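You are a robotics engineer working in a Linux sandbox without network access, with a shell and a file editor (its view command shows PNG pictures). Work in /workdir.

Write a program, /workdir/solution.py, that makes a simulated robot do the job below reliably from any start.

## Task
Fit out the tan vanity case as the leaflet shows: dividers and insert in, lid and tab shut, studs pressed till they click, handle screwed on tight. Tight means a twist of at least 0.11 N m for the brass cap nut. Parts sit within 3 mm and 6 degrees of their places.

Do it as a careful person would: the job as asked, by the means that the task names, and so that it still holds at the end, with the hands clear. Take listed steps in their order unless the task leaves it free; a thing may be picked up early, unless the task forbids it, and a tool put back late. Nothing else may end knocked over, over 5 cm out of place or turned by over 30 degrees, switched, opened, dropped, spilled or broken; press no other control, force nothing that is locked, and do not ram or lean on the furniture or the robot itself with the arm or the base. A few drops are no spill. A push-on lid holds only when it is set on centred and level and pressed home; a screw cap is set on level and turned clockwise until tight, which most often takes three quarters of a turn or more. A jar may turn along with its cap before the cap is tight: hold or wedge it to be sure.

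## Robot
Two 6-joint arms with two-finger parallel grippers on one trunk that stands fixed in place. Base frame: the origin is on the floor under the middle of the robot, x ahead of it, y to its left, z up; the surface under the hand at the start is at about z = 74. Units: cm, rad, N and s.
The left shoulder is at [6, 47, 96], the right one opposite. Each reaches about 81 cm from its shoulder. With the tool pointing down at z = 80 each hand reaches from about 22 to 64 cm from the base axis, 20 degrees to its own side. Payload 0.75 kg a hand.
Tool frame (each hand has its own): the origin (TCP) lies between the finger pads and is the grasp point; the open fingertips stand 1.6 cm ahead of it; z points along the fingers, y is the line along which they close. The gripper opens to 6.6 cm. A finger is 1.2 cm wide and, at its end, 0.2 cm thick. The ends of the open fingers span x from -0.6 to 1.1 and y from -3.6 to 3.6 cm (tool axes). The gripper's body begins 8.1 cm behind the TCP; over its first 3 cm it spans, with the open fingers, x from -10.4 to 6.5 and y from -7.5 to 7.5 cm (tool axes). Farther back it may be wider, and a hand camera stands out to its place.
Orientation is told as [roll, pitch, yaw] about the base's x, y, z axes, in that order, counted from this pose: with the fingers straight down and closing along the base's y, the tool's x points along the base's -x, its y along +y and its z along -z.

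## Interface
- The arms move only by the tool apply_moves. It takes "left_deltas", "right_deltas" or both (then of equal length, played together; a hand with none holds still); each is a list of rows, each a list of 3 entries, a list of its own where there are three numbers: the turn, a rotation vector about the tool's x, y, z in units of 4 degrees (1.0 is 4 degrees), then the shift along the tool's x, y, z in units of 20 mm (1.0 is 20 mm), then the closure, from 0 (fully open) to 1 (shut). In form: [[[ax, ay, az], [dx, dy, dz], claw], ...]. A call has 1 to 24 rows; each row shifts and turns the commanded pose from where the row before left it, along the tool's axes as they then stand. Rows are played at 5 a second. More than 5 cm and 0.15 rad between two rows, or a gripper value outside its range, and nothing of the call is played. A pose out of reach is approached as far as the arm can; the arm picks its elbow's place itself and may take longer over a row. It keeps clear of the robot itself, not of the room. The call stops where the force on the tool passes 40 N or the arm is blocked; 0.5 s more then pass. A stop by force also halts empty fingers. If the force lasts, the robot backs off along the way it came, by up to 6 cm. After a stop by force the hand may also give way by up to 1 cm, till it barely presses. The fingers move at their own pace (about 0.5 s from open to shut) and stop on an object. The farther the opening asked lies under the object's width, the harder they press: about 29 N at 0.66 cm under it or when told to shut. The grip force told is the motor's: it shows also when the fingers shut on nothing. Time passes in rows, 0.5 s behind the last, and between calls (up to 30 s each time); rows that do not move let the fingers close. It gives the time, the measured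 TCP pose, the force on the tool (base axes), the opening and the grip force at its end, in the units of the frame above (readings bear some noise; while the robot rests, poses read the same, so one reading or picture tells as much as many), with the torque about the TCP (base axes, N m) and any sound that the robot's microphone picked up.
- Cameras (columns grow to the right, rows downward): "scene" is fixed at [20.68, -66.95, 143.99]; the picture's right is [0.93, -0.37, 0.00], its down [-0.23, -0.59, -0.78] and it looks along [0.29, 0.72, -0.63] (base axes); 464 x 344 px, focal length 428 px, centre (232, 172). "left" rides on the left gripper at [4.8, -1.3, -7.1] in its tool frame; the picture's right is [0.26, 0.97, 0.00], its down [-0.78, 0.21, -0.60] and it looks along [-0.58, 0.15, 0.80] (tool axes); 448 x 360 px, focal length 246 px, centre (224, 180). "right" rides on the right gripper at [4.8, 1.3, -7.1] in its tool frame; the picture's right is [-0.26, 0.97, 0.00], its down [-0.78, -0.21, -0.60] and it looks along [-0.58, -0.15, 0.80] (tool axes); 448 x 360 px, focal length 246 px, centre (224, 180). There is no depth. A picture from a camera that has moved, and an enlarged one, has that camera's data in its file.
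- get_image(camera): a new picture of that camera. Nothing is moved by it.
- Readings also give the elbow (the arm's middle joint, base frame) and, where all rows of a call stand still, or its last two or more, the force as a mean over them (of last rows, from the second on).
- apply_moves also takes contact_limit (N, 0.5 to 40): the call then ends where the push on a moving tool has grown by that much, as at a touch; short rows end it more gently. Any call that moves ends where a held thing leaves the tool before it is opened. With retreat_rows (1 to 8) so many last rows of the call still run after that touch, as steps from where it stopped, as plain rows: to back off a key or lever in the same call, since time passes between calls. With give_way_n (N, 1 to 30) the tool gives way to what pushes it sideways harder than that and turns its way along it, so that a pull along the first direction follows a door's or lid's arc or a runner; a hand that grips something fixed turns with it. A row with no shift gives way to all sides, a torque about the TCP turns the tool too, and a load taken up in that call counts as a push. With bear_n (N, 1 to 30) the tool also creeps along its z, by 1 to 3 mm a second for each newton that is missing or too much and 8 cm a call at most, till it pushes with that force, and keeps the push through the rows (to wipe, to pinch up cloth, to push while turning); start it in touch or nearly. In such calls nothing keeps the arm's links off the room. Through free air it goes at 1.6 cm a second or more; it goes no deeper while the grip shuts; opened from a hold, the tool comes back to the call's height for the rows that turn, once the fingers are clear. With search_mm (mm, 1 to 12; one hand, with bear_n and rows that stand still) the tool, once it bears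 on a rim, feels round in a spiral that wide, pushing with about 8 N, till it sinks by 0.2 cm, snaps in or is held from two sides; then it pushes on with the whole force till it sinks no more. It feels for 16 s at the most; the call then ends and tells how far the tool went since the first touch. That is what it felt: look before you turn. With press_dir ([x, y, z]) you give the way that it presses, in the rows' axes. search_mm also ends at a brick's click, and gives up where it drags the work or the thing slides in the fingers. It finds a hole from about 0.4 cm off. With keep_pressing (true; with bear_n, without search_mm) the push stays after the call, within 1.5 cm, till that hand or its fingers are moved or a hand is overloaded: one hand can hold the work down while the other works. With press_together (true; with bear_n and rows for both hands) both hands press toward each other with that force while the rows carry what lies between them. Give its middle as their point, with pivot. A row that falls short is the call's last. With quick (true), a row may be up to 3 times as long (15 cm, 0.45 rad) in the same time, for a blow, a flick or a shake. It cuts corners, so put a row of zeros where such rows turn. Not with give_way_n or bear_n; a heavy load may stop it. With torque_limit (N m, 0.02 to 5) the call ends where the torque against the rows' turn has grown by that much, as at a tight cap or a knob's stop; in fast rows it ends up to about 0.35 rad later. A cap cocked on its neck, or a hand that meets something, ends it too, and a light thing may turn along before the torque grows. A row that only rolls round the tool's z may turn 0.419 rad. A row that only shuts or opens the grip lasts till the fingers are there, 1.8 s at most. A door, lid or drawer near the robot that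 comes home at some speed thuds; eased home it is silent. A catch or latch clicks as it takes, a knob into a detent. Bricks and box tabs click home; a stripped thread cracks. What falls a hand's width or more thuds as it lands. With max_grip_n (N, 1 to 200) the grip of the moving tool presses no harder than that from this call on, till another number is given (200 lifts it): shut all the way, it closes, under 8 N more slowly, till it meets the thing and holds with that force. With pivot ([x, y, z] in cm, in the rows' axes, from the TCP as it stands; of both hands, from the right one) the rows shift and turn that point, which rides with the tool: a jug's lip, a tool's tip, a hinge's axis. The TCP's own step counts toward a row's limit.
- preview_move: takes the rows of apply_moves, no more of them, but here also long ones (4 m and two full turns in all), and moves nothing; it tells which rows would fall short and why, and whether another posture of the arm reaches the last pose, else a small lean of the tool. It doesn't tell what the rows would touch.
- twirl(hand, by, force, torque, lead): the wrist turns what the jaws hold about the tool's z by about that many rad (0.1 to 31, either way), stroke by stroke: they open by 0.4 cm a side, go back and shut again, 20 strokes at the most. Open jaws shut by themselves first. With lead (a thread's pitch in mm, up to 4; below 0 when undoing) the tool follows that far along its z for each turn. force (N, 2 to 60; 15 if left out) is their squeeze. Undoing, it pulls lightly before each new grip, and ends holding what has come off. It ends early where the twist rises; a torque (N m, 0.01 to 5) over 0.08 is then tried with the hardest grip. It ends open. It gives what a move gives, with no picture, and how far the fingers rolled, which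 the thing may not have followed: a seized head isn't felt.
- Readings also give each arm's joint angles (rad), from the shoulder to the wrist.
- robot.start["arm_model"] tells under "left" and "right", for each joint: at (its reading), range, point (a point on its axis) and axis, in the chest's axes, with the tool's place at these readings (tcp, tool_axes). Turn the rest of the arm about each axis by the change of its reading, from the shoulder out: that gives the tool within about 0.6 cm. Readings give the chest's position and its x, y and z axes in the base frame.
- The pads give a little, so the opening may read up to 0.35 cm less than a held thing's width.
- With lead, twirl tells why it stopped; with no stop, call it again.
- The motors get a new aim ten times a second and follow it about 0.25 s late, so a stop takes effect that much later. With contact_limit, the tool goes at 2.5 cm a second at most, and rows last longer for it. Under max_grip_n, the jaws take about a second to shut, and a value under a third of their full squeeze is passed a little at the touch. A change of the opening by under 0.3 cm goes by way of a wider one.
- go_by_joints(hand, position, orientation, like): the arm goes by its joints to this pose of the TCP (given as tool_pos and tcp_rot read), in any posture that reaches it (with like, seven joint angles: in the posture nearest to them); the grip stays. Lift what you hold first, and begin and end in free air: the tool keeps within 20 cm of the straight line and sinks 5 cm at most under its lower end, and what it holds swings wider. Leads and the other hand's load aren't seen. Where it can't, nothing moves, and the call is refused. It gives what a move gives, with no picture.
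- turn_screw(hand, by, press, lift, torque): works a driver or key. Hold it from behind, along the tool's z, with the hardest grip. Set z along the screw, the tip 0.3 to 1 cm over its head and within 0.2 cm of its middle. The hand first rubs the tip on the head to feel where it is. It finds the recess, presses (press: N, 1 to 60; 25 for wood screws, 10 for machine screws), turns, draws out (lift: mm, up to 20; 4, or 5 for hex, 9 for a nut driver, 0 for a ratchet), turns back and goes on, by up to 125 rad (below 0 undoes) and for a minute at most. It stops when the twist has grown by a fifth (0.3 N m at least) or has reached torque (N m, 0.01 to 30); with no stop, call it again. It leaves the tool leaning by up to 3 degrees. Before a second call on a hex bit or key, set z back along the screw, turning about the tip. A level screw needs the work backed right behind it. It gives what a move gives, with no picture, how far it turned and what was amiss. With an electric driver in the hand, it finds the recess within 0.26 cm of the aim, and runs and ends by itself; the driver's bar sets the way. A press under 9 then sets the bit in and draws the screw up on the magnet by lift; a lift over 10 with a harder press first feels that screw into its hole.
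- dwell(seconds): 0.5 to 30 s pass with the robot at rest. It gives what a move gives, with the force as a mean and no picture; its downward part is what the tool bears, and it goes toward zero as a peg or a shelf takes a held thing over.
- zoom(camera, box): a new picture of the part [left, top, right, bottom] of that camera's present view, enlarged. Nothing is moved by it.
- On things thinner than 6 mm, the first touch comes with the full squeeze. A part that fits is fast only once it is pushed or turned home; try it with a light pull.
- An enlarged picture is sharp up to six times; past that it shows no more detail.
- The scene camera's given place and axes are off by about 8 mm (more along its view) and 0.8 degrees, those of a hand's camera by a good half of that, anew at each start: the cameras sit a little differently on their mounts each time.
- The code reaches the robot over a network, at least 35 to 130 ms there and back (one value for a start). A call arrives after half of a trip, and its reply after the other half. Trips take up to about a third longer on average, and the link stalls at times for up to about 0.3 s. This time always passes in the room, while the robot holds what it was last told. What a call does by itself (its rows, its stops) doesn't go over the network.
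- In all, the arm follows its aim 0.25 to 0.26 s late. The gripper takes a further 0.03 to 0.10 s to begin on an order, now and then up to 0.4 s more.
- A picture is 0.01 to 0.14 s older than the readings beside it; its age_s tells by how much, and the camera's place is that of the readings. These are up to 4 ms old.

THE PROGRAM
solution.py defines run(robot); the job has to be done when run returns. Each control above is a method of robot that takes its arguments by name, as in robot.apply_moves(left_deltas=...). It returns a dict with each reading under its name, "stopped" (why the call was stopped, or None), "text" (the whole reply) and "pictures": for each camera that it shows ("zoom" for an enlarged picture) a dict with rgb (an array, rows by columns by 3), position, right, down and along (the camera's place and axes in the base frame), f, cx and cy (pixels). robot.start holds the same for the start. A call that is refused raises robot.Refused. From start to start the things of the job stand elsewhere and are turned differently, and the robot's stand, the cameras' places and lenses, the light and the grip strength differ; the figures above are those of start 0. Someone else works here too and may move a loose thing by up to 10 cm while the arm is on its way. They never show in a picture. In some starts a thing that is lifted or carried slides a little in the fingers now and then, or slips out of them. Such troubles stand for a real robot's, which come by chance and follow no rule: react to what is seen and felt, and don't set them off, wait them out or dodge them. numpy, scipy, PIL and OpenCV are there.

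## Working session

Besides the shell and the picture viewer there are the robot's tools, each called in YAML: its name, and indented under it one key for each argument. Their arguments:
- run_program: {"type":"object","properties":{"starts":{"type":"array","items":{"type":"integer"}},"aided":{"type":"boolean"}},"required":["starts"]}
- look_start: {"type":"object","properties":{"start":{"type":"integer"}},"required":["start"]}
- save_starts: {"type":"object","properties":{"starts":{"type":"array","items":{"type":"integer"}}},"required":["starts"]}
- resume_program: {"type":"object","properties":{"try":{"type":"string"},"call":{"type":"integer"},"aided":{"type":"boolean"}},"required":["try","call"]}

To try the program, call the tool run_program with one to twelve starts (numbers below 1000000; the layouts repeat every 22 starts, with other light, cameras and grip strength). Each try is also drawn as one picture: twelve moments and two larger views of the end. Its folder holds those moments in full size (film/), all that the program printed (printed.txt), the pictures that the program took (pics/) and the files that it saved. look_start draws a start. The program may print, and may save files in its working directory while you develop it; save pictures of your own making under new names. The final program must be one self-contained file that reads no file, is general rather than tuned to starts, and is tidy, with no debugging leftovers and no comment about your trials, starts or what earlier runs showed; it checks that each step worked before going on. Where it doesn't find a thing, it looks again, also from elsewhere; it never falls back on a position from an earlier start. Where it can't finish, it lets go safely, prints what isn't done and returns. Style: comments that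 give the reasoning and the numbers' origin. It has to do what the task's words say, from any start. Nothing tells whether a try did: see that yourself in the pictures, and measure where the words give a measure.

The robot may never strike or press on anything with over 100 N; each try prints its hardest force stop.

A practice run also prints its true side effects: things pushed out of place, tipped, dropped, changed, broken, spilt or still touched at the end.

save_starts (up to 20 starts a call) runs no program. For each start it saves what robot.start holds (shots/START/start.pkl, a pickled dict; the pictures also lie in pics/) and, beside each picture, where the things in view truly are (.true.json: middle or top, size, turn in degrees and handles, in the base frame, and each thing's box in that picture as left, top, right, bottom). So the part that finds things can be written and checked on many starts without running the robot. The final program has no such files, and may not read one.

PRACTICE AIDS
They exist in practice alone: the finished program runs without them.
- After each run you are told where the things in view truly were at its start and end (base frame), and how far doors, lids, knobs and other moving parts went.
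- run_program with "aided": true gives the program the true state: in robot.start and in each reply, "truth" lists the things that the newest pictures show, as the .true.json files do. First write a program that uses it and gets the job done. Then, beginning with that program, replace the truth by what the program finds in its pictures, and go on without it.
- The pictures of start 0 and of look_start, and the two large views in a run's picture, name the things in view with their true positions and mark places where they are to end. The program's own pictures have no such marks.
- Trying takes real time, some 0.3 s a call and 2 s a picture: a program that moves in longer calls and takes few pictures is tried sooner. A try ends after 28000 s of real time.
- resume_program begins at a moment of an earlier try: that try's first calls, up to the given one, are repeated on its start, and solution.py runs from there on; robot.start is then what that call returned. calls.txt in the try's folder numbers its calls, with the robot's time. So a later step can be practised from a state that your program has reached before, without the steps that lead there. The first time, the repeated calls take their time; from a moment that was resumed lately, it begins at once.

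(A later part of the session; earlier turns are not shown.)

```bash
cd /workdir; cat src/20_view.py src/30_calib.py
```

```text
# ---------------------------------------------------------------- pictures

class View:
    """A picture from a hand's camera, with the arm's state as it was taken."""

    def __init__(self, arm, picture):
        self.arm, self.gap, self.rgb, self.f = arm, arm.gap, picture["rgb"], picture["f"]
        self.centre = np.array([picture["cx"], picture["cy"]]) - 0.5      # pixel 0 has its middle at 0
        self.size = np.array(self.rgb.shape[1::-1])
        # A picture tells the camera's axes to four decimals, finer than any other reading.
        self.q = arm.q = arm.blend(arm.q, told_camera(picture) @ inv(arm.told_mount), 5e-3, 0.2e-3)
        self.camera = arm.tcp(self.q) @ arm.mount

    def local(self, points):
        return (points - self.camera[:3, 3]) @ self.camera[:3, :3]

    def project(self, points):
        p = self.local(points)
        return p[..., :2] / np.maximum(p[..., 2:], 0.1) * self.f + self.centre

    def rays(self, pixels):
        slopes = (pixels - self.centre) / self.f
        return unit(np.concatenate([slopes, np.ones_like(slopes[..., :1])], -1) @ self.camera[:3, :3].T)

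    def holds(self, pixels, border=3):
        return ((pixels > border) & (pixels < self.size - 1 - border)).all(-1)


def snap(arm):
    return View(arm, arm.robot.get_image(camera=arm.name)["pictures"][arm.name])


def table_colour(views):
    """The colour of the lit table in one camera's views: the commonest tint where the table must be."""
    pixels = np.mgrid[0:views[0].size[0]:5, 0:views[0].size[1] // 3:5].reshape(2, -1).T      # clear of the fingers
    colours = []
    for view in views:
        rays, eye = view.rays(pixels), view.camera[:3, 3]
        ground = eye + rays * (TABLE - eye[2]) / rays[:, 2:]
        u, v = pixels[(abs(ground[:, 0] - 42) < 16) & (abs(ground[:, 1]) < 42)].T
        colours.append(cv2.blur(view.rgb, (3, 3))[v, u] + 1.0)
    colours = np.vstack(colours)
    tint = np.diff(np.log(colours))
    trials = tint[norm(tint) < 0.45][::50]
    commonest = max(trials, key=lambda trial: (norm(tint[::5] - trial) < 0.05).sum())
    return np.percentile(colours[norm(tint - commonest) < 0.05], 60, axis=0).astype(np.float32)


# ---------------------------------------------------------------- calibration

def feature_tracks(views):
    """Spots of the room that three or more views show: a list of (view, pixel) sightings for each."""
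    sift = cv2.SIFT_create(nfeatures=700, contrastThreshold=0.02, enable_precise_upscale=True)
    pixels, looks = [], []
    for view in views:
        # What is dark in nearly all pictures of a camera are its own fingers.
        own = [other.rgb.max(2) < 0.6 * other.arm.white.max() for other in views if other.arm is view.arm]
        free = ~ndimage.binary_dilation(np.mean(own, 0) > 0.85, iterations=6)
        spots, look = sift.detectAndCompute(cv2.cvtColor(view.rgb, cv2.COLOR_RGB2GRAY), free.astype(np.uint8))
        pixels.append(np.reshape([spot.pt for spot in spots], (-1, 2)))
        looks.append(np.sqrt(look / look.sum(1, keepdims=True)) if len(spots) > 12 else None)
    parent = {}

    def root(sighting):
        while parent.setdefault(sighting, sighting) != sighting:
            sighting = parent[sighting]
        return sighting

    for i, j in itertools.combinations([k for k, look in enumerate(looks) if look is not None], 2):
        a, b = views[i], views[j]
        unlike = 1 - looks[i] @ looks[j].T
        best, two = unlike.argmin(1), np.partition(unlike, 1, axis=1)
        m = np.flatnonzero((two[:, 0] < 0.64 * two[:, 1]) & (unlike.argmin(0)[best] == np.arange(len(best))))
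        # The two rays must nearly meet: within the 6 or 7 degrees that a camera may be off.
        skew = np.cross(a.rays(pixels[i][m]), b.rays(pixels[j][best[m]])) @ unit((b.camera - a.camera)[:3, 3])
        m = m[abs(skew) < 0.15]
        if len(m) < 12:
            continue
        _, agree = cv2.findEssentialMat((pixels[i][m] - a.centre) / a.f, (pixels[j][best[m]] - b.centre) / b.f,
                                        np.eye(3), cv2.RANSAC, 0.99, 1 / a.f, 150)
        if agree is not None and agree.sum() > 10:
            for k in m[agree[:, 0] > 0]:
                parent[root((i, k))] = root((j, best[k]))
    tracks = {}
    for i, k in list(parent):
        tracks.setdefault(root((i, k)), []).append((i, pixels[i][k]))
    return [track for track in tracks.values() if len({i for i, _ in track}) == len(track) > 2]


def sums(index, values, count):
    total = np.zeros((count,) + values.shape[1:])
    np.add.at(total, index, values)
    return total


def calibrate(arms, views):
    """Bundle adjustment: find each arm's joint offsets, sag, footing and camera mount such that the rays to
    each tracked spot meet. Sets them, corrects the views, and returns the spots that are well fixed."""
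    tracks = feature_tracks(views)
    if len(tracks) < 60:
        raise Setback("the pictures have too little in common to calibrate the arms")
    seen_in = np.array([i for track in tracks for i, _ in track])
    spot = np.array([k for k, track in enumerate(tracks) for _ in track])
    slopes = np.array([(pixel - views[i].centre) / views[i].f for track in tracks for i, pixel in track])
    # How far off each number may be: joints by degrees and the camera by 5 mm and half a degree, as the
    # task says; the footing and the sag take up what is left. Each single view may be off a little too.
    spread = np.r_[[0.05] * 6, [0.3] * 3, [0.008] * 3, [0.3] * 3, [0.003] * 3, [0.01] * 3]
    spread = np.r_[np.tile(spread, len(arms)), np.tile([0.03] * 3 + [1e-3] * 3, len(views))]
    own = [[i for i, view in enumerate(views) if view.arm is arm] for arm in arms]
    joints = np.array([view.q for view in views])

    def cameras(x):
        C = twist(x[21 * len(arms):].reshape(-1, 6))
        for arm, index, y in zip(arms, own, x[:21 * len(arms)].reshape(-1, 21)):
            arm.offset, arm.mount, arm.sag = y[:6], arm.told_mount @ twist(y[6:12]), y[18:]
            arm.base = shift(*arm.shoulder) @ twist(y[12:18]) @ shift(*-arm.shoulder)
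            C[index] = arm.tcp(joints[index]) @ arm.mount @ C[index]
        return C

    x, f = np.zeros(len(spread)), views[0].f
    C = cameras(x)[seen_in]
    rays = unit(np.einsum("nij,nj->ni", C[:, :3, :3], np.c_[slopes, np.ones(len(spot))]))
    across = np.eye(3) - rays[:, :, None] * rays[:, None]
    X = np.linalg.solve(sums(spot, across, len(tracks)) + 1e-9 * np.eye(3),
                        sums(spot, across @ C[:, :3, 3:], len(tracks)))[..., 0]
    for slack in (20, 20, 10, 5, 3, 2, 1, 1, 0.7, 0.7, 0.7):              # pixels that a sighting may be off
        D = inv(cameras(x)) @ np.array([cameras(x + step) for step in 1e-5 * np.eye(len(x))[:21 * len(arms)]])
        G = np.concatenate([D[..., :3, 3], turn_vector(D[..., :3, :3])], -1).reshape(len(D), -1).T / 1e-5
        G = np.c_[G, np.eye(len(G))]                                      # the views' motion for each number
        C = cameras(x)[seen_in]
        Y = np.einsum("nji,nj->ni", C[:, :3, :3], X[spot] - C[:, :3, 3])
        ahead, depth = Y[:, 2] > 5, np.maximum(Y[:, 2:], 5)
        miss = f * (Y[:, :2] / depth - slopes)
        weight = np.sqrt(ahead / (1 + (norm(miss) / slack) ** 2))[:, None, None] / max(slack / 2, 0.4)
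        lens = weight * f / depth[..., None] * (np.eye(3)[:2] - (Y[:, :2] / depth)[..., None] * UP)
        by_spot = lens @ np.swapaxes(C[:, :3, :3], 1, 2)
        by_view = np.concatenate([-lens, np.cross(lens, Y[:, None])], 2)
        spot_t, view_t, error = np.swapaxes(by_spot, 1, 2), np.swapaxes(by_view, 1, 2), weight * miss[..., None]
        # The spots are eliminated from the normal equations (Schur's complement).
        loose = inv(sums(spot, spot_t @ by_spot, len(X)) + 1e-3 * np.eye(3))
        W = np.zeros((len(X), len(views), 6, 3))
        W[spot, seen_in] = view_t @ by_spot
        W = W.reshape(len(X), -1, 3)
        pull = sums(spot, spot_t @ error, len(X))
        S = linalg.block_diag(*sums(seen_in, view_t @ by_view, len(views))) - np.tensordot(W @ loose, W, [(0, 2)] * 2)
        g = sums(seen_in, view_t @ error, len(views)).ravel() - (W @ loose @ pull).sum(0)[:, 0]
        step = -np.linalg.solve(G.T @ S @ G + np.diag(spread ** -2), G.T @ g + x / spread ** 2)
        X, x = X - (loose @ (pull + (G @ step @ W)[..., None]))[..., 0], x + step
    for view, camera in zip(views, cameras(x)):
        view.camera = camera
    note("calibration", len(X), np.median(norm(miss)), x[:42].reshape(2, 21) * 1e3, x[42:].reshape(-1, 6).std(0) * 1e3, np.bincount(seen_in))
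    if np.median(norm(miss)) > 1:
        raise Setback("the pictures don't agree on a calibration")
    return X[(sums(spot, 1.0 * (norm(miss) < 1), len(X)) > 2) & (np.trace(loose, axis1=1, axis2=2) < 0.5 ** 2)]
```

```bash
cd /workdir; cat src/40_shapes.py src/45_kit.py
```

```text
# ---------------------------------------------------------------- shapes

TAN, CREAM, WINE, BRASS, WOOD, DARK, GREY = range(7)      # materials, which pictures tell apart by colour
NOTHING, CREASE, SEAM = -1, -2, -3                        # no material, and two kinds of line on a surface


class Piece:
    """A convex solid of one material."""

    def __init__(self, corners, material):
        hull = ConvexHull(corners)
        self.corners, self.material = hull.points[hull.vertices], material
        self.planes = np.unique(hull.equations.round(5), axis=0)
        self.middle = (self.corners.min(0) + self.corners.max(0)) / 2
        self.radius = norm(self.corners - self.middle).max()
        edges = []                    # points on the edges, each with the edge's direction and both faces' normals
        for (face, corner), other in np.ndenumerate(hull.neighbors):
            normals = hull.equations[[face, other], :3]
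            if face < other and normals[0] @ normals[1] < 0.9999:
                a, b = hull.points[np.delete(hull.simplices[face], corner)]
                edges += [[p, unit(b - a), *normals] for p in dots(a, b)]
        self.edges = np.array(edges)

    def distance(self, points):
        """Negative inside; a little short of the truth off the edges."""
        return (points @ self.planes[:, :3].T + self.planes[:, 3]).max(-1)

    def hit(self, origin, rays):
        """How far each ray goes till it enters the piece."""
        slope = rays @ self.planes[:, :3].T + 1e-12
        way = -(self.planes[:, :3] @ origin + self.planes[:, 3]) / slope
        enter, leave = np.where(slope < 0, way, 0).max(1), np.where(slope > 0, way, np.inf).min(1)
        return np.where(enter < leave, enter, np.inf)


class Shape:
    """A rigid body of convex pieces, with lines (kind, points) that show on its surface."""

    def __init__(self, pieces, lines=()):
        self.pieces, self.lines = pieces, list(lines)
        self.corners = np.vstack([piece.corners for piece in pieces])
        self.middle = (self.corners.min(0) + self.corners.max(0)) / 2
        self.radius = norm(self.corners - self.middle).max()
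        edges = [edge for piece in pieces for edge in piece.edges]
        kinds = [piece.material for piece in pieces for _ in piece.edges]
        for kind, line in lines:
            edges += [[p, unit(b - a), UP, UP] for a, b in zip(line, line[1:]) for p in dots(a, b, 0.3)]
            kinds += [kind] * (len(edges) - len(kinds))
        bare = self.distance(np.array(edges)[:, 0]) > -0.02
        self.edges, self.kinds = np.array(edges)[bare], np.array(kinds)[bare]

    def distance(self, points):
        return np.min([piece.distance(points) for piece in self.pieces], 0)

    def plus(self, other, T=np.eye(4)):
        """This shape joined with another that stands at T."""
        return Shape(self.pieces + [Piece(moved(T, piece.corners), piece.material) for piece in other.pieces],
                     self.lines + [(kind, moved(T, line)) for kind, line in other.lines])


class Thing:
    """A shape at a pose."""

    def __init__(self, shape, T, name=""):
        self.shape, self.T, self.name = shape, T, name

    @property
    def middle(self):
        return moved(self.T, [self.shape.middle])[0]

    def distance(self, points, far=3.0):
        """Distance from each point, but far at the most."""
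        out = np.full(points.shape[:-1], far)
        near = norm(points - self.middle) < self.shape.radius + far
        if near.any():
            out[near] = np.minimum(self.shape.distance(moved(inv(self.T), points[near])), far)
        return out


def cast(origin, rays, things):
    """Distance and material of what each ray meets first, and its number among the things."""
    depth, found = np.full(len(rays), np.inf), np.full((len(rays), 2), NOTHING)
    for number, thing in enumerate(things):
        start, ways = moved(inv(thing.T), [origin])[0], rays @ thing.T[:3, :3]
        for piece in thing.shape.pieces:
            to = piece.middle - start
            near = np.flatnonzero((ways @ to) ** 2 > to @ to - piece.radius ** 2)
            if len(near):
                hit = piece.hit(start, ways[near])
                first = hit < depth[near]
                depth[near[first]], found[near[first]] = hit[first], (piece.material, number)
    return depth, found[:, 0], found[:, 1]


def dots(a, b, spacing=0.5):
    count = int(norm(b - a) / spacing) + 1
    return a + np.outer(np.arange(0.5, count), b - a) / count


def block(x, y, z, material, bevel=0.0):
    """A box between the given bounds, with its edges cut back by bevel."""
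    bounds = np.sort([x, y, z])
    signs = np.array(list(itertools.product((-1, 1), repeat=3)))
    halves = np.diff(bounds)[:, 0] / 2 - bevel * (1 - np.eye(3))
    return Piece((bounds.mean(1) + signs[:, None] * halves).reshape(-1, 3), material)


def ring(radius, z, x=0.0, y=0.0, sides=24):
    angle = np.linspace(0, 2 * np.pi, sides + 1)
    return np.c_[x + radius * np.cos(angle), y + radius * np.sin(angle), np.full(sides + 1, z)]


def turned(profile, material, x=0.0, y=0.0, sides=24):
    """A solid of revolution through the (radius, z) points of a profile."""
    return Piece(np.vstack([ring(radius, z, x, y, sides)[1:] for radius, z in profile]), material)


def frame(x, y, z):
    return np.array([[x, y, z], [-x, y, z], [-x, -y, z], [x, -y, z], [x, y, z]], float)


def tray(x, y, z, wall, floor, material, bevel=0.0):
    """The five pieces of an open box with half sizes x and y."""
    return [block((-x, x), (-y, y), (z[0], z[0] + floor), material, bevel)] + [
        piece for s in (-1, 1) for piece in (block((s * x, s * (x - wall)), (-y, y), z, material, bevel),
                                             block((-x, x), (s * y, s * (y - wall)), z, material, bevel))]


# The kit, as measured in enlarged pictures. Each part's origin is the middle of its underside, and x runs
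# along it. The case's hinge is on its +y side.
RIM, LID_TOP, POST_TOP = 7.8, 9.2, 11.2
HOLES = [(x, y) for x in (-7.5, 7.5) for y in (-4.0, 4.0)]
POSTS = [(-6.0, 0.0), (6.0, 0.0)]
HINGE, TAB_HINGE = shift(0, 5.6, RIM), shift(0, -5.7, 8.7)
LID_OPEN, TAB_OPEN = 102 * DEG, 85 * DEG
BODY = Shape(tray(9, 5.5, (0, RIM), 0.5, 0.5, TAN, 0.13) + tray(8.5, 5.0, (0.5, 7.5), 0.03, 0.03, CREAM))
LID = Shape([block((-9, 9), (-5.5, 5.5), (RIM, LID_TOP), TAN, 0.13),
             block((-6.5, 6.5), (-4.5, 4.5), (RIM - 0.03, RIM), CREAM)]
            + [turned([(0.3, LID_TOP), (0.3, POST_TOP)], BRASS, *at, sides=12) for at in POSTS]
            + [turned([(0.26, LID_TOP), (0.26, LID_TOP + 0.01)], DARK, *at, sides=16) for at in HOLES],
            [(SEAM, frame(8.5, 5.0, LID_TOP))])
TAB = Shape([block((-1.5, 1.5), (-5.9, -5.55), (4.8, 8.8), WINE, 0.08)])
LONG = Shape([block((s * 0.26, s * 8.4), (-0.2, 0.2), (0, 4.4), WINE) for s in (-1, 1)]
             + [block((-0.3, 0.3), (-0.2, 0.2), (0, 2.15), WINE)])
SHORT = Shape([block((s * 0.26, s * 4.9), (-0.2, 0.2), (0, 4.4), WINE) for s in (-1, 1)]
              + [block((-0.3, 0.3), (-0.2, 0.2), (2.25, 4.4), WINE)])
INSERT = Shape(tray(8.3, 4.8, (0, 2.2), 0.4, 0.4, CREAM, 0.15)
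               + [block((-0.66, 0.66), (-4.45, 4.45), (0.3, 2.6), WINE, 0.15)])
ARCH = [(-5.0, 0.22), (-4.3, 0.22), (-2.57, 2.65), (2.57, 2.65), (4.3, 0.22), (5.0, 0.22)]   # the strap's core
STRAP = [(y * s, z * t) for y, z in ((0.76, 0.06), (0.4, 0.22)) for s in (-1, 1) for t in (-1, 1)]
HANDLE = Shape([turned([(1.29, 0), (1.29, 0.38)], WINE, *at) for at in POSTS]
               + [Piece([(x, y, z + up) for x, z in ends for y, up in STRAP], WINE) for ends in zip(ARCH, ARCH[1:])],
               [(CREASE, ring(0.375, 0.38, *at, sides=8)) for at in POSTS])
COLLAR = Shape([turned([(1.4, 0), (1.4, 0.7)], BRASS, sides=32)],
               [(CREASE, ring(radius, z)) for radius in (0.37, 1.4) for z in (0, 0.7)])
NUT = Shape([turned([(0.88, 0), (0.88, 1.2), (0.8, 1.5), (0.6, 1.8), (0.3, 1.96), (0.02, 2.0)], BRASS)])
STUD = Shape([turned([(0.7, 0.6), (0.7, 1.35), (0.5, 1.55), (0.25, 1.66), (0.02, 1.7)], BRASS),
              turned([(0.2, 0), (0.2, 0.6)], BRASS, sides=12)], [(CREASE, ring(0.7, z)) for z in (0.6, 1.35)])
STAND = Shape([block((-5, 5), (-3.6, 3.6), (0, 0.6), WOOD)]
              + [block((-4, 4), (y - 0.25, y + 0.25), (0.6, 2), WOOD) for y in (-2.7, -1.7, 1.7, 2.7)])
# A finger's end in the fingertips' frame, on the +y side and shut.
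FINGER = [(x, y, z) for xs, ys, z in (((-0.52, 0.52), (0, 0.13), 0), ((-2.8, 2.3), (0.65, 3.0), -6.6),
                                      ((-2.8, 2.3), (0.65, 3.4), -9)) for x in xs for y in ys]
FINGERS = [Shape([Piece(np.multiply(FINGER, [1, s, 1]), DARK)]) for s in (1, -1)]


def hinged(hinge, angle):
    return hinge @ pose(rx(-angle)) @ inv(hinge)


def case_shape(lid, tab):
    return BODY.plus(LID.plus(TAB, hinged(TAB_HINGE, tab)), hinged(HINGE, lid))


def fingers_in(view):
    """The two fingers of the hand whose camera took a view."""
    T = view.camera @ inv(view.arm.mount) @ view.arm.fingers
    return [Thing(finger, T @ shift(y=s * view.gap / 2)) for finger, s in zip(FINGERS, (1, -1))]
```

```bash
cd /workdir; cat src/50_fit.py; cat build/dev.py; cat /tmp/pre.py; cat tools/mk; cat exp/log.py exp/s1.py
```

```text
# ---------------------------------------------------------------- fitting shapes to pictures

# Hue (degrees), saturation and brightness of the materials once the table counts as white. Each is told
# by where its range begins to hold, holds fully, begins to fade and has faded.
ANY = (-999, -998, 998, 999)
PALETTE = [(TAN, (11, 15, 23.5, 26), (0.2, 0.33, 0.82, 0.95), ANY),
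           (CREAM, (27, 32, 41, 48), (0.1, 0.18, 0.47, 0.6), (0.2, 0.35, 9, 10)),
           (WINE, (-35, -18, 9, 17), (0.15, 0.28, 2, 3), ANY),
           (BRASS, (31, 34, 50, 62), (0.33, 0.5, 2, 3), ANY),
           (BRASS, (20, 25, 50, 62), (0.7, 0.8, 2, 3), ANY),        # where it mirrors wood or leather
           (WOOD, (23, 26, 31.5, 34), (0.25, 0.38, 0.68, 0.8), ANY),
           (DARK, ANY, (-2, -1, 0.3, 0.5), (-2, -1, 0.3, 0.45)),
           (GREY, ANY, (-2, -1, 0.1, 0.18), (0.3, 0.42, 9, 10))]


def materials(colours):
    """How much each colour of a white-balanced picture looks like each material, from 0 to 1."""
    hsv = cv2.cvtColor(colours, cv2.COLOR_RGB2HSV)
    hsv[..., 0] = (hsv[..., 0] + 180) % 360 - 180
    out = np.zeros(hsv.shape[:2] + (GREY + 1,), np.float32)
    for material, *ranges in PALETTE:
        like = [np.interp(hsv[..., k], bounds, (0, 1, 1, 0)) for k, bounds in enumerate(ranges) if bounds is not ANY]
        out[..., material] = np.maximum(out[..., material], np.prod(like, 0))
    return out


def outline(thing, view, others, most=260):
    """The points of a thing's outlines and lines that a view should show: where they are in the thing,
    their pixels, their outward normals in the picture, and the materials inside and outside."""
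    edges, inside, eye = thing.shape.edges, thing.shape.kinds, view.camera[:3, 3]
    points = moved(thing.T, edges[:, 0])
    along, first, second = np.swapaxes(edges[:, 1:] @ thing.T[:3, :3].T, 0, 1)
    sight = points - eye
    rim = (first * sight).sum(1) * (second * sight).sum(1) < 0        # one face toward the eye, one away
    index = np.flatnonzero((rim | (inside < 0)) & view.holds(view.project(points)) & (view.local(points)[:, 2] > 3))
    index = index[np.linspace(0, len(index) - 1, min(len(index), 2 * most)).astype(int)]
    pixels, far, inside = view.project(points[index]), norm(sight[index]), inside[index]
    out = np.cross(along[index], sight[index])
    out *= np.where((out * (first + second)[index]).sum(1) < 0, -1, 1)[:, None]
    normals = unit((out @ view.camera[:3, :3])[:, :2])
    probes = pixels + np.multiply.outer([-1.5, -0.2, 0.4, 2.5], normals)
    depth, material, number = [a.reshape(4, -1) for a in cast(eye, view.rays(probes).reshape(-1, 3), [thing] + others)]
    shows = (number[:2] == 0).all(0) & np.where(
        inside < 0, depth[1] > far - 0.1,
        (material[:2] == inside).all(0) & (material[2:] != inside).all(0) & (depth[2:] > far - 0.5).all(0))
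    return edges[index[shows], 0], pixels[shows], normals[shows], inside[shows], material[3, shows]


class Scan:
    """Short lines across a thing's expected edges in one view, and how edge-like each place on them is."""
    HALF = 10

    def __init__(self, thing, view, others, reach):
        self.points, pixels, self.normals, inside, outside = outline(thing, view, others)
        if len(pixels) < 4:
            return
        local = view.local(moved(thing.T, self.points))
        self.scale = view.f / np.median(local[:, 2])                 # pixels to the cm
        self.step = max(reach * self.scale / self.HALF, 0.8)
        places = pixels[:, None] + self.normals[:, None] * self.step * np.arange(-self.HALF - 3, self.HALF + 4)[:, None]
        aside = self.normals[:, None] @ [[0, 1], [-1, 0]]
        picture = view.rgb / view.arm.white
        colours = sum(cv2.remap(picture, (places + s * aside).astype(np.float32), None, cv2.INTER_LINEAR,
                                borderMode=cv2.BORDER_REPLICATE) for s in (-1, 0, 1)) / 3

        def at(values, offset):
            return values[:, 3 + offset:values.shape[1] - 3 + offset]

        like, rows = materials(colours), np.arange(len(pixels))
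        own, beyond = like[rows, :, inside], like[rows, :, outside]
        beyond = np.where(outside[:, None] < 0, 1 - own, np.maximum(beyond, 0.5 * (1 - own)))
        fitting = np.maximum(at(own, -1), at(own, -2)) * np.maximum(at(beyond, 2), at(beyond, 3))
        fitting[inside < 0] = 0.7
        change = norm(at(colours, 1) - at(colours, -1))
        # A seam is a pale thread: it stands out most in blue.
        blue, wide = ndimage.uniform_filter1d(colours[..., 2], 3), 2 + (0.1 * self.scale > 2.5 * self.step)
        thread = 3 * (at(blue, 0) - np.maximum(at(blue, wide), at(blue, -wide)))
        change[inside == SEAM] = np.maximum(thread, 0)[inside == SEAM]
        contrast = (change / (at(colours, 0).mean(2) + 0.15)) ** 2
        self.score = contrast / (contrast + 0.15 ** 2) * (0.1 + 0.9 * fitting)
        before, after = np.roll(change, 1, 1), np.roll(change, -1, 1)
        self.peaks = np.where((change >= before) & (change > after), self.score, 0)
        self.peaks[:, [0, -1]] = 0
        between = np.clip((after - before) / (2 * np.maximum(2 * change - before - after, 1e-6)), -0.5, 0.5)
        self.places = np.arange(-self.HALF, self.HALF + 1) + between
        # How many steps each point moves along its line as the thing shifts or turns about its middle.
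        pull = np.c_[self.normals, -(self.normals * local[:, :2]).sum(1) / local[:, 2]] * view.f / local[:, 2:]
        pull = pull @ view.camera[:3, :3].T @ thing.T[:3, :3] / self.step
        self.motion = np.c_[pull, np.cross(self.points - thing.shape.middle, pull)]


def fit(thing, views, others, spread, reach=0.5, hands=True):
    """Move a thing till its edges lie on those in the views. spread is how far it may be off, as three
    shifts and three turns along its own axes; reach how far to look for the edges. Returns the share of
    its edges that were found, from 0 to 1, and sets thing.doubt to what is left of the spread."""
    middle, spread, total = shift(*thing.shape.middle), np.array(spread, float), np.zeros(6)
    chance = np.random.default_rng(0).normal(size=(400, 6)) * np.linspace(0, 1.2, 400)[:, None]
    others = [other for other in others if other is not thing]
    thing.doubt = spread
    for stage, span in enumerate([reach, reach / 2, min(reach / 4, 0.15), 0.08]):
        scans = [Scan(thing, view, others + fingers_in(view) * hands, span) for view in views]
        scans = [scan for scan in scans if len(scan.points) > 3]
        if not scans:
            return 0.0
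        # Each view may also be shifted a little as a whole: the calibration is good to about 0.3 mm.
        J = np.c_[np.vstack([scan.motion for scan in scans]),
                  linalg.block_diag(*[scan.normals * scan.scale / scan.step for scan in scans])]
        firmness = np.r_[spread, [0.03] * 2 * len(scans)] ** -2
        places, peaks = np.vstack([scan.places for scan in scans]), np.vstack([scan.peaks for scan in scans])
        # The shapes are good to about 0.25 mm and an edge is found to half a step.
        error = np.concatenate([np.full(len(s.points), np.hypot(0.5, 0.025 * s.scale / s.step)) for s in scans])
        x, rows = np.zeros(J.shape[1]), np.arange(len(J))
        if stage == 0:                # many poses are tried first, so as not to settle on a neighbouring edge
            trials = chance * np.minimum(spread, np.repeat([reach, reach / thing.shape.radius], 3) / 1.5)
            score = ndimage.gaussian_filter1d(np.pad(np.vstack([s.score for s in scans]), [(0, 0), (3, 3)]), 1.2)
            lands = np.clip(np.rint(J[:, :6] @ trials.T) + Scan.HALF + 3, 0, score.shape[1] - 1).astype(int)
            x[:6] = trials[score[rows[:, None], lands].sum(0).argmax()]
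        for leeway in (4, 3, 2.2, 1.8, 1.5, 1.5):
            miss = places - (J @ x)[:, None]
            match = peaks * np.exp(-0.5 * (miss / (leeway * error[:, None])) ** 2)
            best = match.argmax(1)
            miss, match = miss[rows, best], match[rows, best]
            weight = match / (2 * error) ** 2             # neighbouring points err alike, so each counts less
            H = J.T @ (J * weight[:, None]) + np.diag(firmness)
            x += np.linalg.solve(H, J.T @ (weight * miss) - firmness * np.r_[total + x[:6], x[6:]])
        thing.T, total = thing.T @ middle @ twist(x[:6]) @ inv(middle), total + x[:6]
    thing.doubt = np.sqrt(np.diag(inv(H))[:6])
    return match.sum() / (len(match) + 3)
import sys,os,glob,pickle,time,json
sys.path.insert(0,'/workdir/build')
import lib
from lib import *
np.set_printoptions(precision=2,suppress=True,linewidth=200)
lib.note=lambda *a:None
def TP(x,y,z,yaw=0,pit=0,rol=0): return pose(rz(yaw*DEG)@ry(pit*DEG)@rx(rol*DEG)@DOWN,[x,y,z])
class Stub: pass
def load(d,arms=None):
    "views of a run, with the arms given or fresh ones"
    d='/workdir/runs/'+d; log=pickle.load(open(d+'/log.pkl','rb'))
    if arms is None:
        R=Stub(); R.start=log[0][2]; arms=[Arm(R,h) for h in('left','right')]
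        for A in arms: A.robot=None
    fs=sorted((f for f in glob.glob(d+'/pics/*.png') if int(os.path.basename(f).split('_')[0])>0),key=lambda f:int(os.path.basename(f).split('_')[0]))
    fs=fs[len(fs)-sum(bool(r['pictures']) for n,k,r in log[1:]):]
    V=[];i=0
    for n,k,r in log:
        if 'left_tool_pos' in r:
            for A in arms: A.read(r)
        if r['pictures'] and n!='start':
            f=fs[i]; i+=1
            if k['camera']=='scene': continue
            p=dict(list(r['pictures'].values())[0]); p['rgb']=cv2.imread(f)[...,::-1].copy()
            v=View(arms[k['camera']=='right'],p); v.file=f; v.n=int(os.path.basename(f).split('_')[0]); v.truth=r.get('truth'); V.append(v)
    return arms,V,log
def survey(d,fresh=False):
    f='/workdir/tmp/sv_%s.pkl'%d
    if os.path.exists(f) and not fresh: return pickle.load(open(f,'rb'))
    arms,V,log=load(d); V=V[:38]
    for A in arms: A.white=table_colour([v for v in V if v.arm is A])
    X=calibrate(arms,V); tr={}
    for n,k,r in log:
        for t in r.get('truth') or []: tr[(t['name'],)+tuple(np.round(t['centre']))]=t
    out=(arms,V,X,list(tr.values())); pickle.dump(out,open(f,'wb')); return out
RUNS=['025_start%d'%s for s in(0,1,2,6,7,8,9,10)]+['004_start3','004_start5']
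OPEN=case_shape(LID_OPEN,TAB_OPEN); SHUT=case_shape(0,0)
def true_things(tr,case=OPEN):
    K={'vanity case':(case,3.9,0),'long divider':(LONG,2.2,0),'short divider':(SHORT,2.2,0),'insert':(INSERT,1.3,0),'leather handle':(HANDLE,1.5,0),'collar':(COLLAR,.3,0),'cap nut':(NUT,1,0),'corner stud':(STUD,.8,0),'divider stand':(STAND,1,90)}
    out=[]
    for t in tr:
        for k,(s,h,a) in K.items():
            if t['name'].endswith(k):
                th=Thing(s,pose(rz(((t.get('yaw') or 0)+a)*DEG),np.array(t['centre'])-[0,0,h]),k); th.tilt=t.get('tilt') or 0; out.append(th)
    return out
def draw(v,things,k=2):
    im=cv2.resize(v.rgb[...,::-1],None,fx=k,fy=k,interpolation=cv2.INTER_CUBIC); im=np.clip(im*(150/v.arm.white.max()),0,255).astype(np.uint8); al=things+fingers_in(v)
    for th in al:
        e=th.shape.edges; P=moved(th.T,e[:,0]); r=P-v.camera[:3,3]; f=np.einsum('nkj,nj->nk',e[:,2:]@th.T[:3,:3].T,r)
        m=((f[:,0]*f[:,1]<0)|(th.shape.kinds<0))&v.holds(v.project(P))
        if not m.any(): continue
        d,_,_=cast(v.camera[:3,3],unit(r[m]),al)
        for u in v.project(P[m][d>norm(r[m])-0.15]): cv2.circle(im,tuple(np.round(((u+.5)*k-.5)*16).astype(int).tolist()),14,(0,255,0),-1,cv2.LINE_AA,4)
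    cv2.putText(im,str(getattr(v,'n','')),(3,14),0,.5,(0,255,255)); return im
def sheet(ims,cols,f='/workdir/tmp/m.png'):
    ims=list(ims); ims+=[ims[0]*0]*(-len(ims)%cols); cv2.imwrite(f,np.vstack([np.hstack(ims[i:i+cols]) for i in range(0,len(ims),cols)]))
def tune(make,p0,sets,names=None,iters=4,reach=0.3,sig=0.15):
    """Fit shape parameters. sets: list of (thing, views, others, spread, hands). Edge points are assumed to keep to their plane."""
    p=np.array(p0,float)
    for it in range(iters):
        sh=make(p); alt=[make(p+0.02*e) for e in np.eye(len(p))]; H=np.eye(len(p))/sig**2; g=-(p-p0)/sig**2; Q=[]
        for t,views,others,spread,hands in sets:
            t.shape=sh; Q.append(fit(t,views,others,spread,reach,hands)); A=[];B=[];r=[];w=[]
            for v in views:
                o=[x for x in others if x is not t]+fingers_in(v)*hands; s=Scan(t,v,o,reach)
                if len(s.points)<4: continue
                m=s.peaks*np.exp(-.5*(s.places*s.step/max(s.scale*reach/(it+1.5),1.2))**2); b=m.argmax(1); rows=np.arange(len(b))
                u=v.project(moved(t.T,s.points)); cols=[]
                for a in [sh]+alt:
                    P=moved(t.T,a.edges[:,0]); f=np.einsum('nkj,nj->nk',a.edges[:,2:]@t.T[:3,:3].T,P-v.camera[:3,3]); k=(f[:,0]*f[:,1]<0)|(a.kinds<0)
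                    d=norm(s.points[:,None]-a.edges[k,0][None]); j=d.argmin(1); cols.append(np.clip(((v.project(P[k][j])-u)*s.normals).sum(1)/s.step/0.02,-2*s.scale/s.step,2*s.scale/s.step))
                A.append(np.array(cols[1:]).T); B.append(s.motion); r.append(s.places[rows,b]); w.append(m[rows,b]/np.hypot(.5,.025*s.scale/s.step)**2/4)
            if not A: continue
            A,B,r,w=np.vstack(A),np.vstack(B),np.concatenate(r),np.concatenate(w)
            Bi=inv(B.T@(B*w[:,None])+np.diag(np.array(spread,float)**-2)); AB=A.T@(B*w[:,None])
            H+=A.T@(A*w[:,None])-AB@Bi@AB.T; g+=A.T@(w*r)-AB@Bi@(B.T@(w*r))
        p=p+np.linalg.solve(H,g); print('q %.3f'%np.mean(Q),np.round(p,3).tolist())
    print('sd',np.round(np.sqrt(np.diag(inv(H))),3).tolist())
    for t,*_ in sets: t.shape=make(p)
    return p
from dev import *
SV=[survey(d) for d in RUNS]; TH=[true_things(s[3]) for s in SV]
for th,Ts in zip(TH,pickle.load(open('/workdir/tmp/poses.pkl','rb'))):
    for t,T in zip(th,Ts): t.T=T
a=SV[-1][0]; _,C5,_=load('005_start5',a)
sp=[.3,.3,.3,.004,.004,.02]
def sets(n,k=1): return [(t,s[1],th,sp,True) for s,th in list(zip(SV,TH))[::k] for t in th if t.name==n and not t.tilt]
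def near(v,n,case=OPEN):
    l=[t for t in true_things(v.truth,case) if t.name==n]; t=min(l,key=lambda t:norm(v.project(t.middle)-[224,180])); t.T=shift(.33,.15,-.35)@t.T; return t
#!/bin/bash
cd /workdir; cat src/*.py > build/lib.py

import pickle, time, traceback
np.set_printoptions(precision=2,suppress=True,linewidth=200)
class Log:
    def __init__(s, robot):
        s.robot = robot; s.start = robot.start; s.Refused = robot.Refused
        s.log = [('start', {}, s.strip(robot.start))]; s.truth=robot.start.get('truth')
    def strip(s, r):
        r = dict(r); r['pictures'] = {k: {a: b for a, b in v.items() if a != 'rgb'} for k, v in r.get('pictures', {}).items()}
        return r
    def __getattr__(s, n):
        if n.startswith('__'): raise AttributeError(n)
        def f(**k):
            r = getattr(s.robot, n)(**k); s.log.append((n, k, s.strip(r))); s.truth=r.get('truth',s.truth); return r
        return f
    def save(s): pickle.dump(s.log, open('log.pkl', 'wb'))
def TP(x,y,z,yaw=0,pit=0,rol=0): return pose(rz(yaw*DEG)@ry(pit*DEG)@rx(rol*DEG)@DOWN,[x,y,z])
def run(robot):
    import sys
    L = Log(robot); out=sys.stdout; sys.stdout=open('out.txt','w',buffering=1)
    try: main(L)
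    except Exception: print(traceback.format_exc()[-1500:])
    finally: L.save(); sys.stdout=out
def note(*a): print(*a)
TOUR=[(30,30,-20,0,0),(28,38,20,10,0),(40,45,-30,15,10),(48,42,-100,10,0),(50,32,-140,15,0),(50,20,-90,5,20),(47,15,-160,0,0),(40,15,-120,10,0),(36,22,-70,20,-15),(22,25,-30,10,0),(22,10,0,10,-10),(30,8,-50,0,0),(44,14,-20,10,-25),(40,0,80,10,-20),(30,-2,50,0,-10),(25,0,20,15,0),(34,18,60,15,0),(30,40,0,0,0)]
def main(robot):
    arms=[Arm(robot,h) for h in('left','right')]; views=[]
    for A in arms:
        s=np.sign(A.shoulder[1]); T=A.tip(); T[2,3]=max(T[2,3],102); A.follow(np.vstack([A.line(T),A.solve(TP(30,40*s,102))]))
    for A in arms[::-1]:
        s=np.sign(A.shoulder[1])
        for x,y,yaw,pit,rol in TOUR:
            q=A.solve(TP(x,s*y,102,s*yaw,pit,s*rol))
            if np.isnan(q).any(): print('no',x,y); continue
            A.follow(q[None]); views.append(snap(A))
        A.white=np.median(np.vstack([v.rgb[:100:4,::4].reshape(-1,3) for v in views if v.arm is A]),0)
    robot.get_image(camera='scene')
    t=time.process_time(); X=calibrate(arms,views); print(time.process_time()-t)
    for A in arms: A.robot=None
    pickle.dump((arms,views,X),open('survey.pkl','wb'))
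```

View /workdir/start0/pics/000_scene.png

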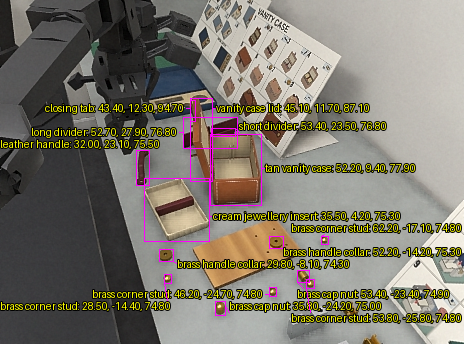

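```bash
cd /workdir; ls runs; ls shots; cat exp/t1.py exp/t2.py | head -120; cat tools/fake.py tools/lay.py tools/out
```

```text
002_start0
003_start3
004_start3
004_start5
005_start5
006_start5
007_start5
008_start5
009_start5
010_start5
011_start5
012_start5
012_start9
013_start9
014_start5
015_start5
016_start5
017_start5
018_start5
019_start5
020_start5
021_start5
022_start5
023_start5
024_start5
025_start0
025_start1
025_start10
025_start11
025_start2
025_start4
025_start6
025_start7
025_start8
025_start9
0
1
10
11
2
3
4
5
6
7
8
9
def main(robot):
    L,R=begin(robot); st=robot.start['truth']
    R.follow(R.line(TP(30,-30,104,30)))
    C=true(robot,'vanity case',cam=None); LD=true(robot,'long divider',cam=None); SD=true(robot,'short divider',cam=None); I=true(robot,'insert',cam=None)
    G=tool(C,0,-5.25,78.8,0); pick(L,G,3,101); true(robot,'vanity case')
    L.glide(shift(z=1)@G); show(L,'lift1'); true(robot,'vanity case')
    L.glide(shift(z=4)@G); show(L,'lift4'); true(robot,'vanity case'); scene(robot,C[:3,3],35); true(robot,'lid',cam=None)
    print(robot.dwell(seconds=1)['left_mean force'])
    C2=pose(rz(45*DEG),[46,17,77.9]); G2=tool(C2,0,-5.25,78.8,0)
    L.glide(shift(z=4)@G2,1.5); show(L,'moved'); true(robot,'vanity case'); L.glide(G2); show(L,'down'); true(robot,'vanity case'); L.grip(3); show(L,'open'); L.follow(L.line(at(G2,90)))
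    C=true(robot,'vanity case'); true(robot,'lid',cam=None)
    G=tool(LD,1.2,0,77.0,0); pick(L,G,2.5,101); L.glide(shift(z=3)@G); true(robot,'long divider')
    T=tool(C,1.2,0,81.8+2.4,0); over(L,shift(z=14)@T,104)
    def tilt(T,a): return T@shift(z=2.4)@pose(rx(a*DEG))@shift(z=-2.4)
    print(tilt(T,-5)[:3,2],C[:3,1])
    L.follow(L.line(tilt(shift(z=2)@T,-5))); true(robot,'long divider')
    insert(L,tilt(T,-5),0.8); true(robot,'long divider')
    T=at(T,79+2.4); insert(L,tilt(T,-2),0.8); true(robot,'long divider'); true(robot,'vanity case',cam=None); scene(robot,C[:3,3]+[0,0,8],35)
    L.glide(at(T,79.2)); show(L,'deep'); true(robot,'long divider'); L.grip(2); true(robot,'long divider'); L.follow(L.line(at(T,100))); C=true(robot,'vanity case')
def main(robot):
    L,R=begin(robot)
    C=pose(rz(44*DEG),[46.2,17,77.9]); SD=pose(rz(2*DEG),[47.3,34.9,76.8]); I=pose(rz(-99*DEG),[29.9,9.3,75.3])
    G=tool(SD,1.5,0,77.5,0); pick(L,G,2.5,102); L.glide(shift(z=3)@G); true(robot,'short divider')
    T=tool(C,0,-1.5,81.8+2.9,-90); over(L,shift(z=2)@T,104); true(robot,'short divider')
    insert(L,T,0.8); true(robot,'short divider'); L.glide(at(T,80.5)); true(robot,'short divider')
    T=at(T,76.7+2.9); insert(L,T,1.0); true(robot,'short divider'); true(robot,'vanity case',cam=None); scene(robot,C[:3,3]+[0,0,8],35)
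    L.glide(at(T,77.3)); show(L,'deep'); true(robot,'short divider'); L.grip(2); L.follow(L.line(at(T,92))); true(robot,'short divider'); true(robot,'long divider',cam=None); C=true(robot,'vanity case',cam=None)
    G=tool(I,0,-1.2,75.4,-90) if not np.isnan(L.solve(tool(I,0,-1.2,75.4,-90))).any() and 0 else tool(I,0,1.2,75.4,90)
    pick(L,G,3.5,102); L.glide(shift(z=3)@G); true(robot,'insert')
    T=tool(C,0,-1.2,81.8+1.4,-90); over(L,shift(z=2)@T,102); true(robot,'insert')
    insert(L,T,1.0); true(robot,'insert'); L.glide(at(T,80.2)); show(L,'deep'); true(robot,'insert'); L.grip(3); L.follow(L.line(at(T,92))); true(robot,'insert'); C=true(robot,'vanity case',cam=None)
    # lid: front finger just outside the lid's lower free edge
    def lid(a,gap,depth,roll):
        e=np.array([7.9,5.6-11.1*np.cos(a*DEG),3.9+11.1*np.sin(a*DEG)])
        return C@pose(rx(roll*DEG),e)@pose(DOWN,[0,3.3-gap,-depth])
    L.opening=6.6; over(L,lid(102,2.6,1.8,0),102); show(L,'straddle'); scene(robot,C[:3,3]+[0,0,8],35); true(robot,'lid',cam=None)
    for a,g,d,r in((80,4.2,1.8,0),(72,3.0,1.8,3),(65,1.0,1.6,8),(45,0,1.5,18),(30,0,1.3,25),(18,0,1.2,28),(8,0,1.1,30),(0,0.3,1.0,30)):
        L.glide(lid(a,g,d,r),1.2); show(L,'lid %d'%a); scene(robot,C[:3,3]+[0,0,8],35); true(robot,'lid',cam=None)
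    L.follow(L.line(shift(z=6)@L.tip())); C=true(robot,'vanity case'); true(robot,'tab',cam=None)
    L.opening=0; L.follow(L.line(tool(C,0,-8,86,0)))
    for y,z in((-8,82),(-7.8,80.5),(-7.4,79.7),(-6.9,79.5),(-6.5,79.5),(-6.1,79.5),(-5.7,79.5)):
        L.glide(tool(C,0,y,z,0)); show(L,'tab'); scene(robot,C[:3,3]+[0,0,4],25); true(robot,'tab',cam=None)
    true(robot,'vanity case',cam=None); L.glide(tool(C,0,-7.5,79.5,0)); L.follow(L.line(tool(C,0,-7.5,88,0))); true(robot,'tab')
# kinematic stand-in for the robot, to catch plain coding errors before a real try
import sys,pickle; sys.path.insert(0,'/workdir')
import numpy as np, solution as S
class Fake:
    class Refused(Exception): pass
    def __init__(s,n):
        import json,glob
        s.start=pickle.load(open('/workdir/shots/%s/start.pkl'%n,'rb')); s.r=dict(s.start)
        f=glob.glob('/workdir/runs/011_start%s/log.pkl'%n)
        if f: s.start['truth']=s.r['truth']=pickle.load(open(f[0],'rb'))[0][2]['truth']
        s.A={h:S.Arm(s,h) for h in('left','right')}; s.t=0
    def apply_moves(s,**k):
        for h,A in s.A.items():
            if h+'_deltas' not in k: continue
            assert len(k[h+'_deltas'])<=24
            for a,t,c in k[h+'_deltas']:
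                assert S.norm(t)*2<=5 and (S.norm(a)*4*S.DEG<=0.15 or not any(a[:2])) and 0<=c<=1,(a,t,c)
                A.command=A.command@S.pose(S.turn(np.array(a)*4*S.DEG),np.array(t)*2); q=A.unchain(A.command); assert not np.isnan(q).any()
                A.q=np.clip(A.q,2*q-A.aim_for(q,np.ones(6)),2*q-A.aim_for(q,-np.ones(6))); s.t+=.2
            T=A.chain(A.q)[2]; s.r.update({h+'_tool_pos':T[:3,3],h+'_tcp_rot':S.Rotation.from_matrix(T[:3,:3]@S.DOWN).as_euler('xyz'),h+'_joint angles':np.insert(A.q,2,0),h+'_opening':6.6*(1-c),h+'_mean force':[0,0,0]})
        s.t+=.55; s.r['time']=s.t; s.r['stopped']=None; return dict(s.r)
    def get_image(s,**k): return dict(s.r)
    zoom=dwell=go_by_joints=get_image
if __name__=='__main__':
    F=Fake(sys.argv[1]); S.main(S.Log(F)); print(F.t)
import json,pickle,sys,glob
import numpy as np
for s in sys.argv[1:]:
    st=pickle.load(open(f'shots/{s}/start.pkl','rb'))
    th={}
    for c in('scene','left','right'):
        for t in json.load(open(f'shots/{s}/pics/000_{c}.true.json'))['things']:
            th[(t['name'],tuple(t['centre']))]=t
    p=st['pictures']
    print('==',s,'chest',st['chest position'],'scene',p['scene']['position'],p['scene']['f'],p['scene']['rgb'].shape,'fL',p['left']['f'],p['right']['f'],p['left']['rgb'].shape,'L',st['left_tool_pos'],'R',st['right_tool_pos'], st['arm_model']['left']['point'][1])
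    o=[]
    for k,t in sorted(th.items()):
        n=t['name'].split()[-1][:6]
        if n=='divide': n=t['name'][:5]
        o.append(f"{n}{t['centre']} y{t.get('yaw','')}" + (f" T{t['tilt']}" if t.get('tilt') else '')+(f" now{t['now']}" if 'now' in t else ''))
    print('; '.join(o).replace(', ',','))
#!/bin/bash
cat $(ls -d /workdir/runs/* | tail -1)/out.txt | sed 's/  */ /g'
```

```bash
cd /workdir; cat tools/mont.py; ls runs/005_start5/pics | grep png | tr '\n' ' '; echo; ls runs/007_start5/pics | grep png | tr '\n' ' '; echo; ls runs/009_start5/pics | grep png | tr '\n' ' '; cd runs/005_start5/pics; python /workdir/tools/mont.py /workdir/tmp/m.png 4 0.45 045*.png 055*.png 108*.png 112*.png 118*.png 124*.png 127*.png 133*.png
```

```text
import sys,cv2,numpy as np
# usage: mont.py out cols scale files...
out=sys.argv[1]; cols=int(sys.argv[2]); sc=float(sys.argv[3]); fs=sys.argv[4:]
ims=[]
for f in fs:
    im=cv2.imread(f)
    im=cv2.resize(im,None,fx=sc,fy=sc,interpolation=cv2.INTER_CUBIC if sc>1 else cv2.INTER_AREA)
    cv2.putText(im,'/'.join(f.split('/')[-3:]).replace('pics/','')[-34:],(3,12),cv2.FONT_HERSHEY_SIMPLEX,0.4,(0,255,255),1)
    ims.append(im)
h=max(i.shape[0] for i in ims); w=max(i.shape[1] for i in ims)
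rows=(len(ims)+cols-1)//cols
M=np.zeros((rows*h,cols*w,3),np.uint8)
for k,i in enumerate(ims):
    M[k//cols*h:k//cols*h+i.shape[0],k%cols*w:k%cols*w+i.shape[1]]=i
cv2.imwrite(out,M)
000_left.png 000_right.png 000_scene.png 004_left.png 007_left.png 009_left.png 011_left.png 015_right.png 016_zoom.png 017_zoom.png 019_right.png 020_zoom.png 021_zoom.png 024_right.png 025_zoom.png 026_zoom.png 028_right.png 029_zoom.png 030_zoom.png 034_right.png 035_zoom.png 036_zoom.png 044_left.png 045_zoom.png 048_left.png 049_zoom.png 054_left.png 055_zoom.png 060_left.png 063_left.png 068_left.png 073_left.png 076_left.png 081_left.png 086_left.png 091_left.png 092_zoom.png 094_left.png 095_zoom.png 100_left.png 101_zoom.png 107_right.png 108_zoom.png 111_right.png 112_zoom.png 117_right.png 118_zoom.png 123_right.png 124_zoom.png 126_right.png 127_zoom.png 132_right.png 133_zoom.png 
131_left.png 133_left.png 134_zoom.png 135_zoom.png 140_right.png 141_zoom.png 142_zoom.png 
142_left.png 144_zoom.png 155_left.png 166_zoom.png 178_left.png 180_zoom.png 190_left.png 196_zoom.png 208_left.png 210_zoom.png 221_left.png 231_zoom.png 244_right.png 246_zoom.png 267_right.png 269_zoom.png 291_left.png 293_zoom.png 303_left.png 309_zoom.png 319_left.png 321_zoom.png 332_left.png 337_left.png 349_left.png 351_zoom.png 362_left.png 368_left.png 369_zoom.png 
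```

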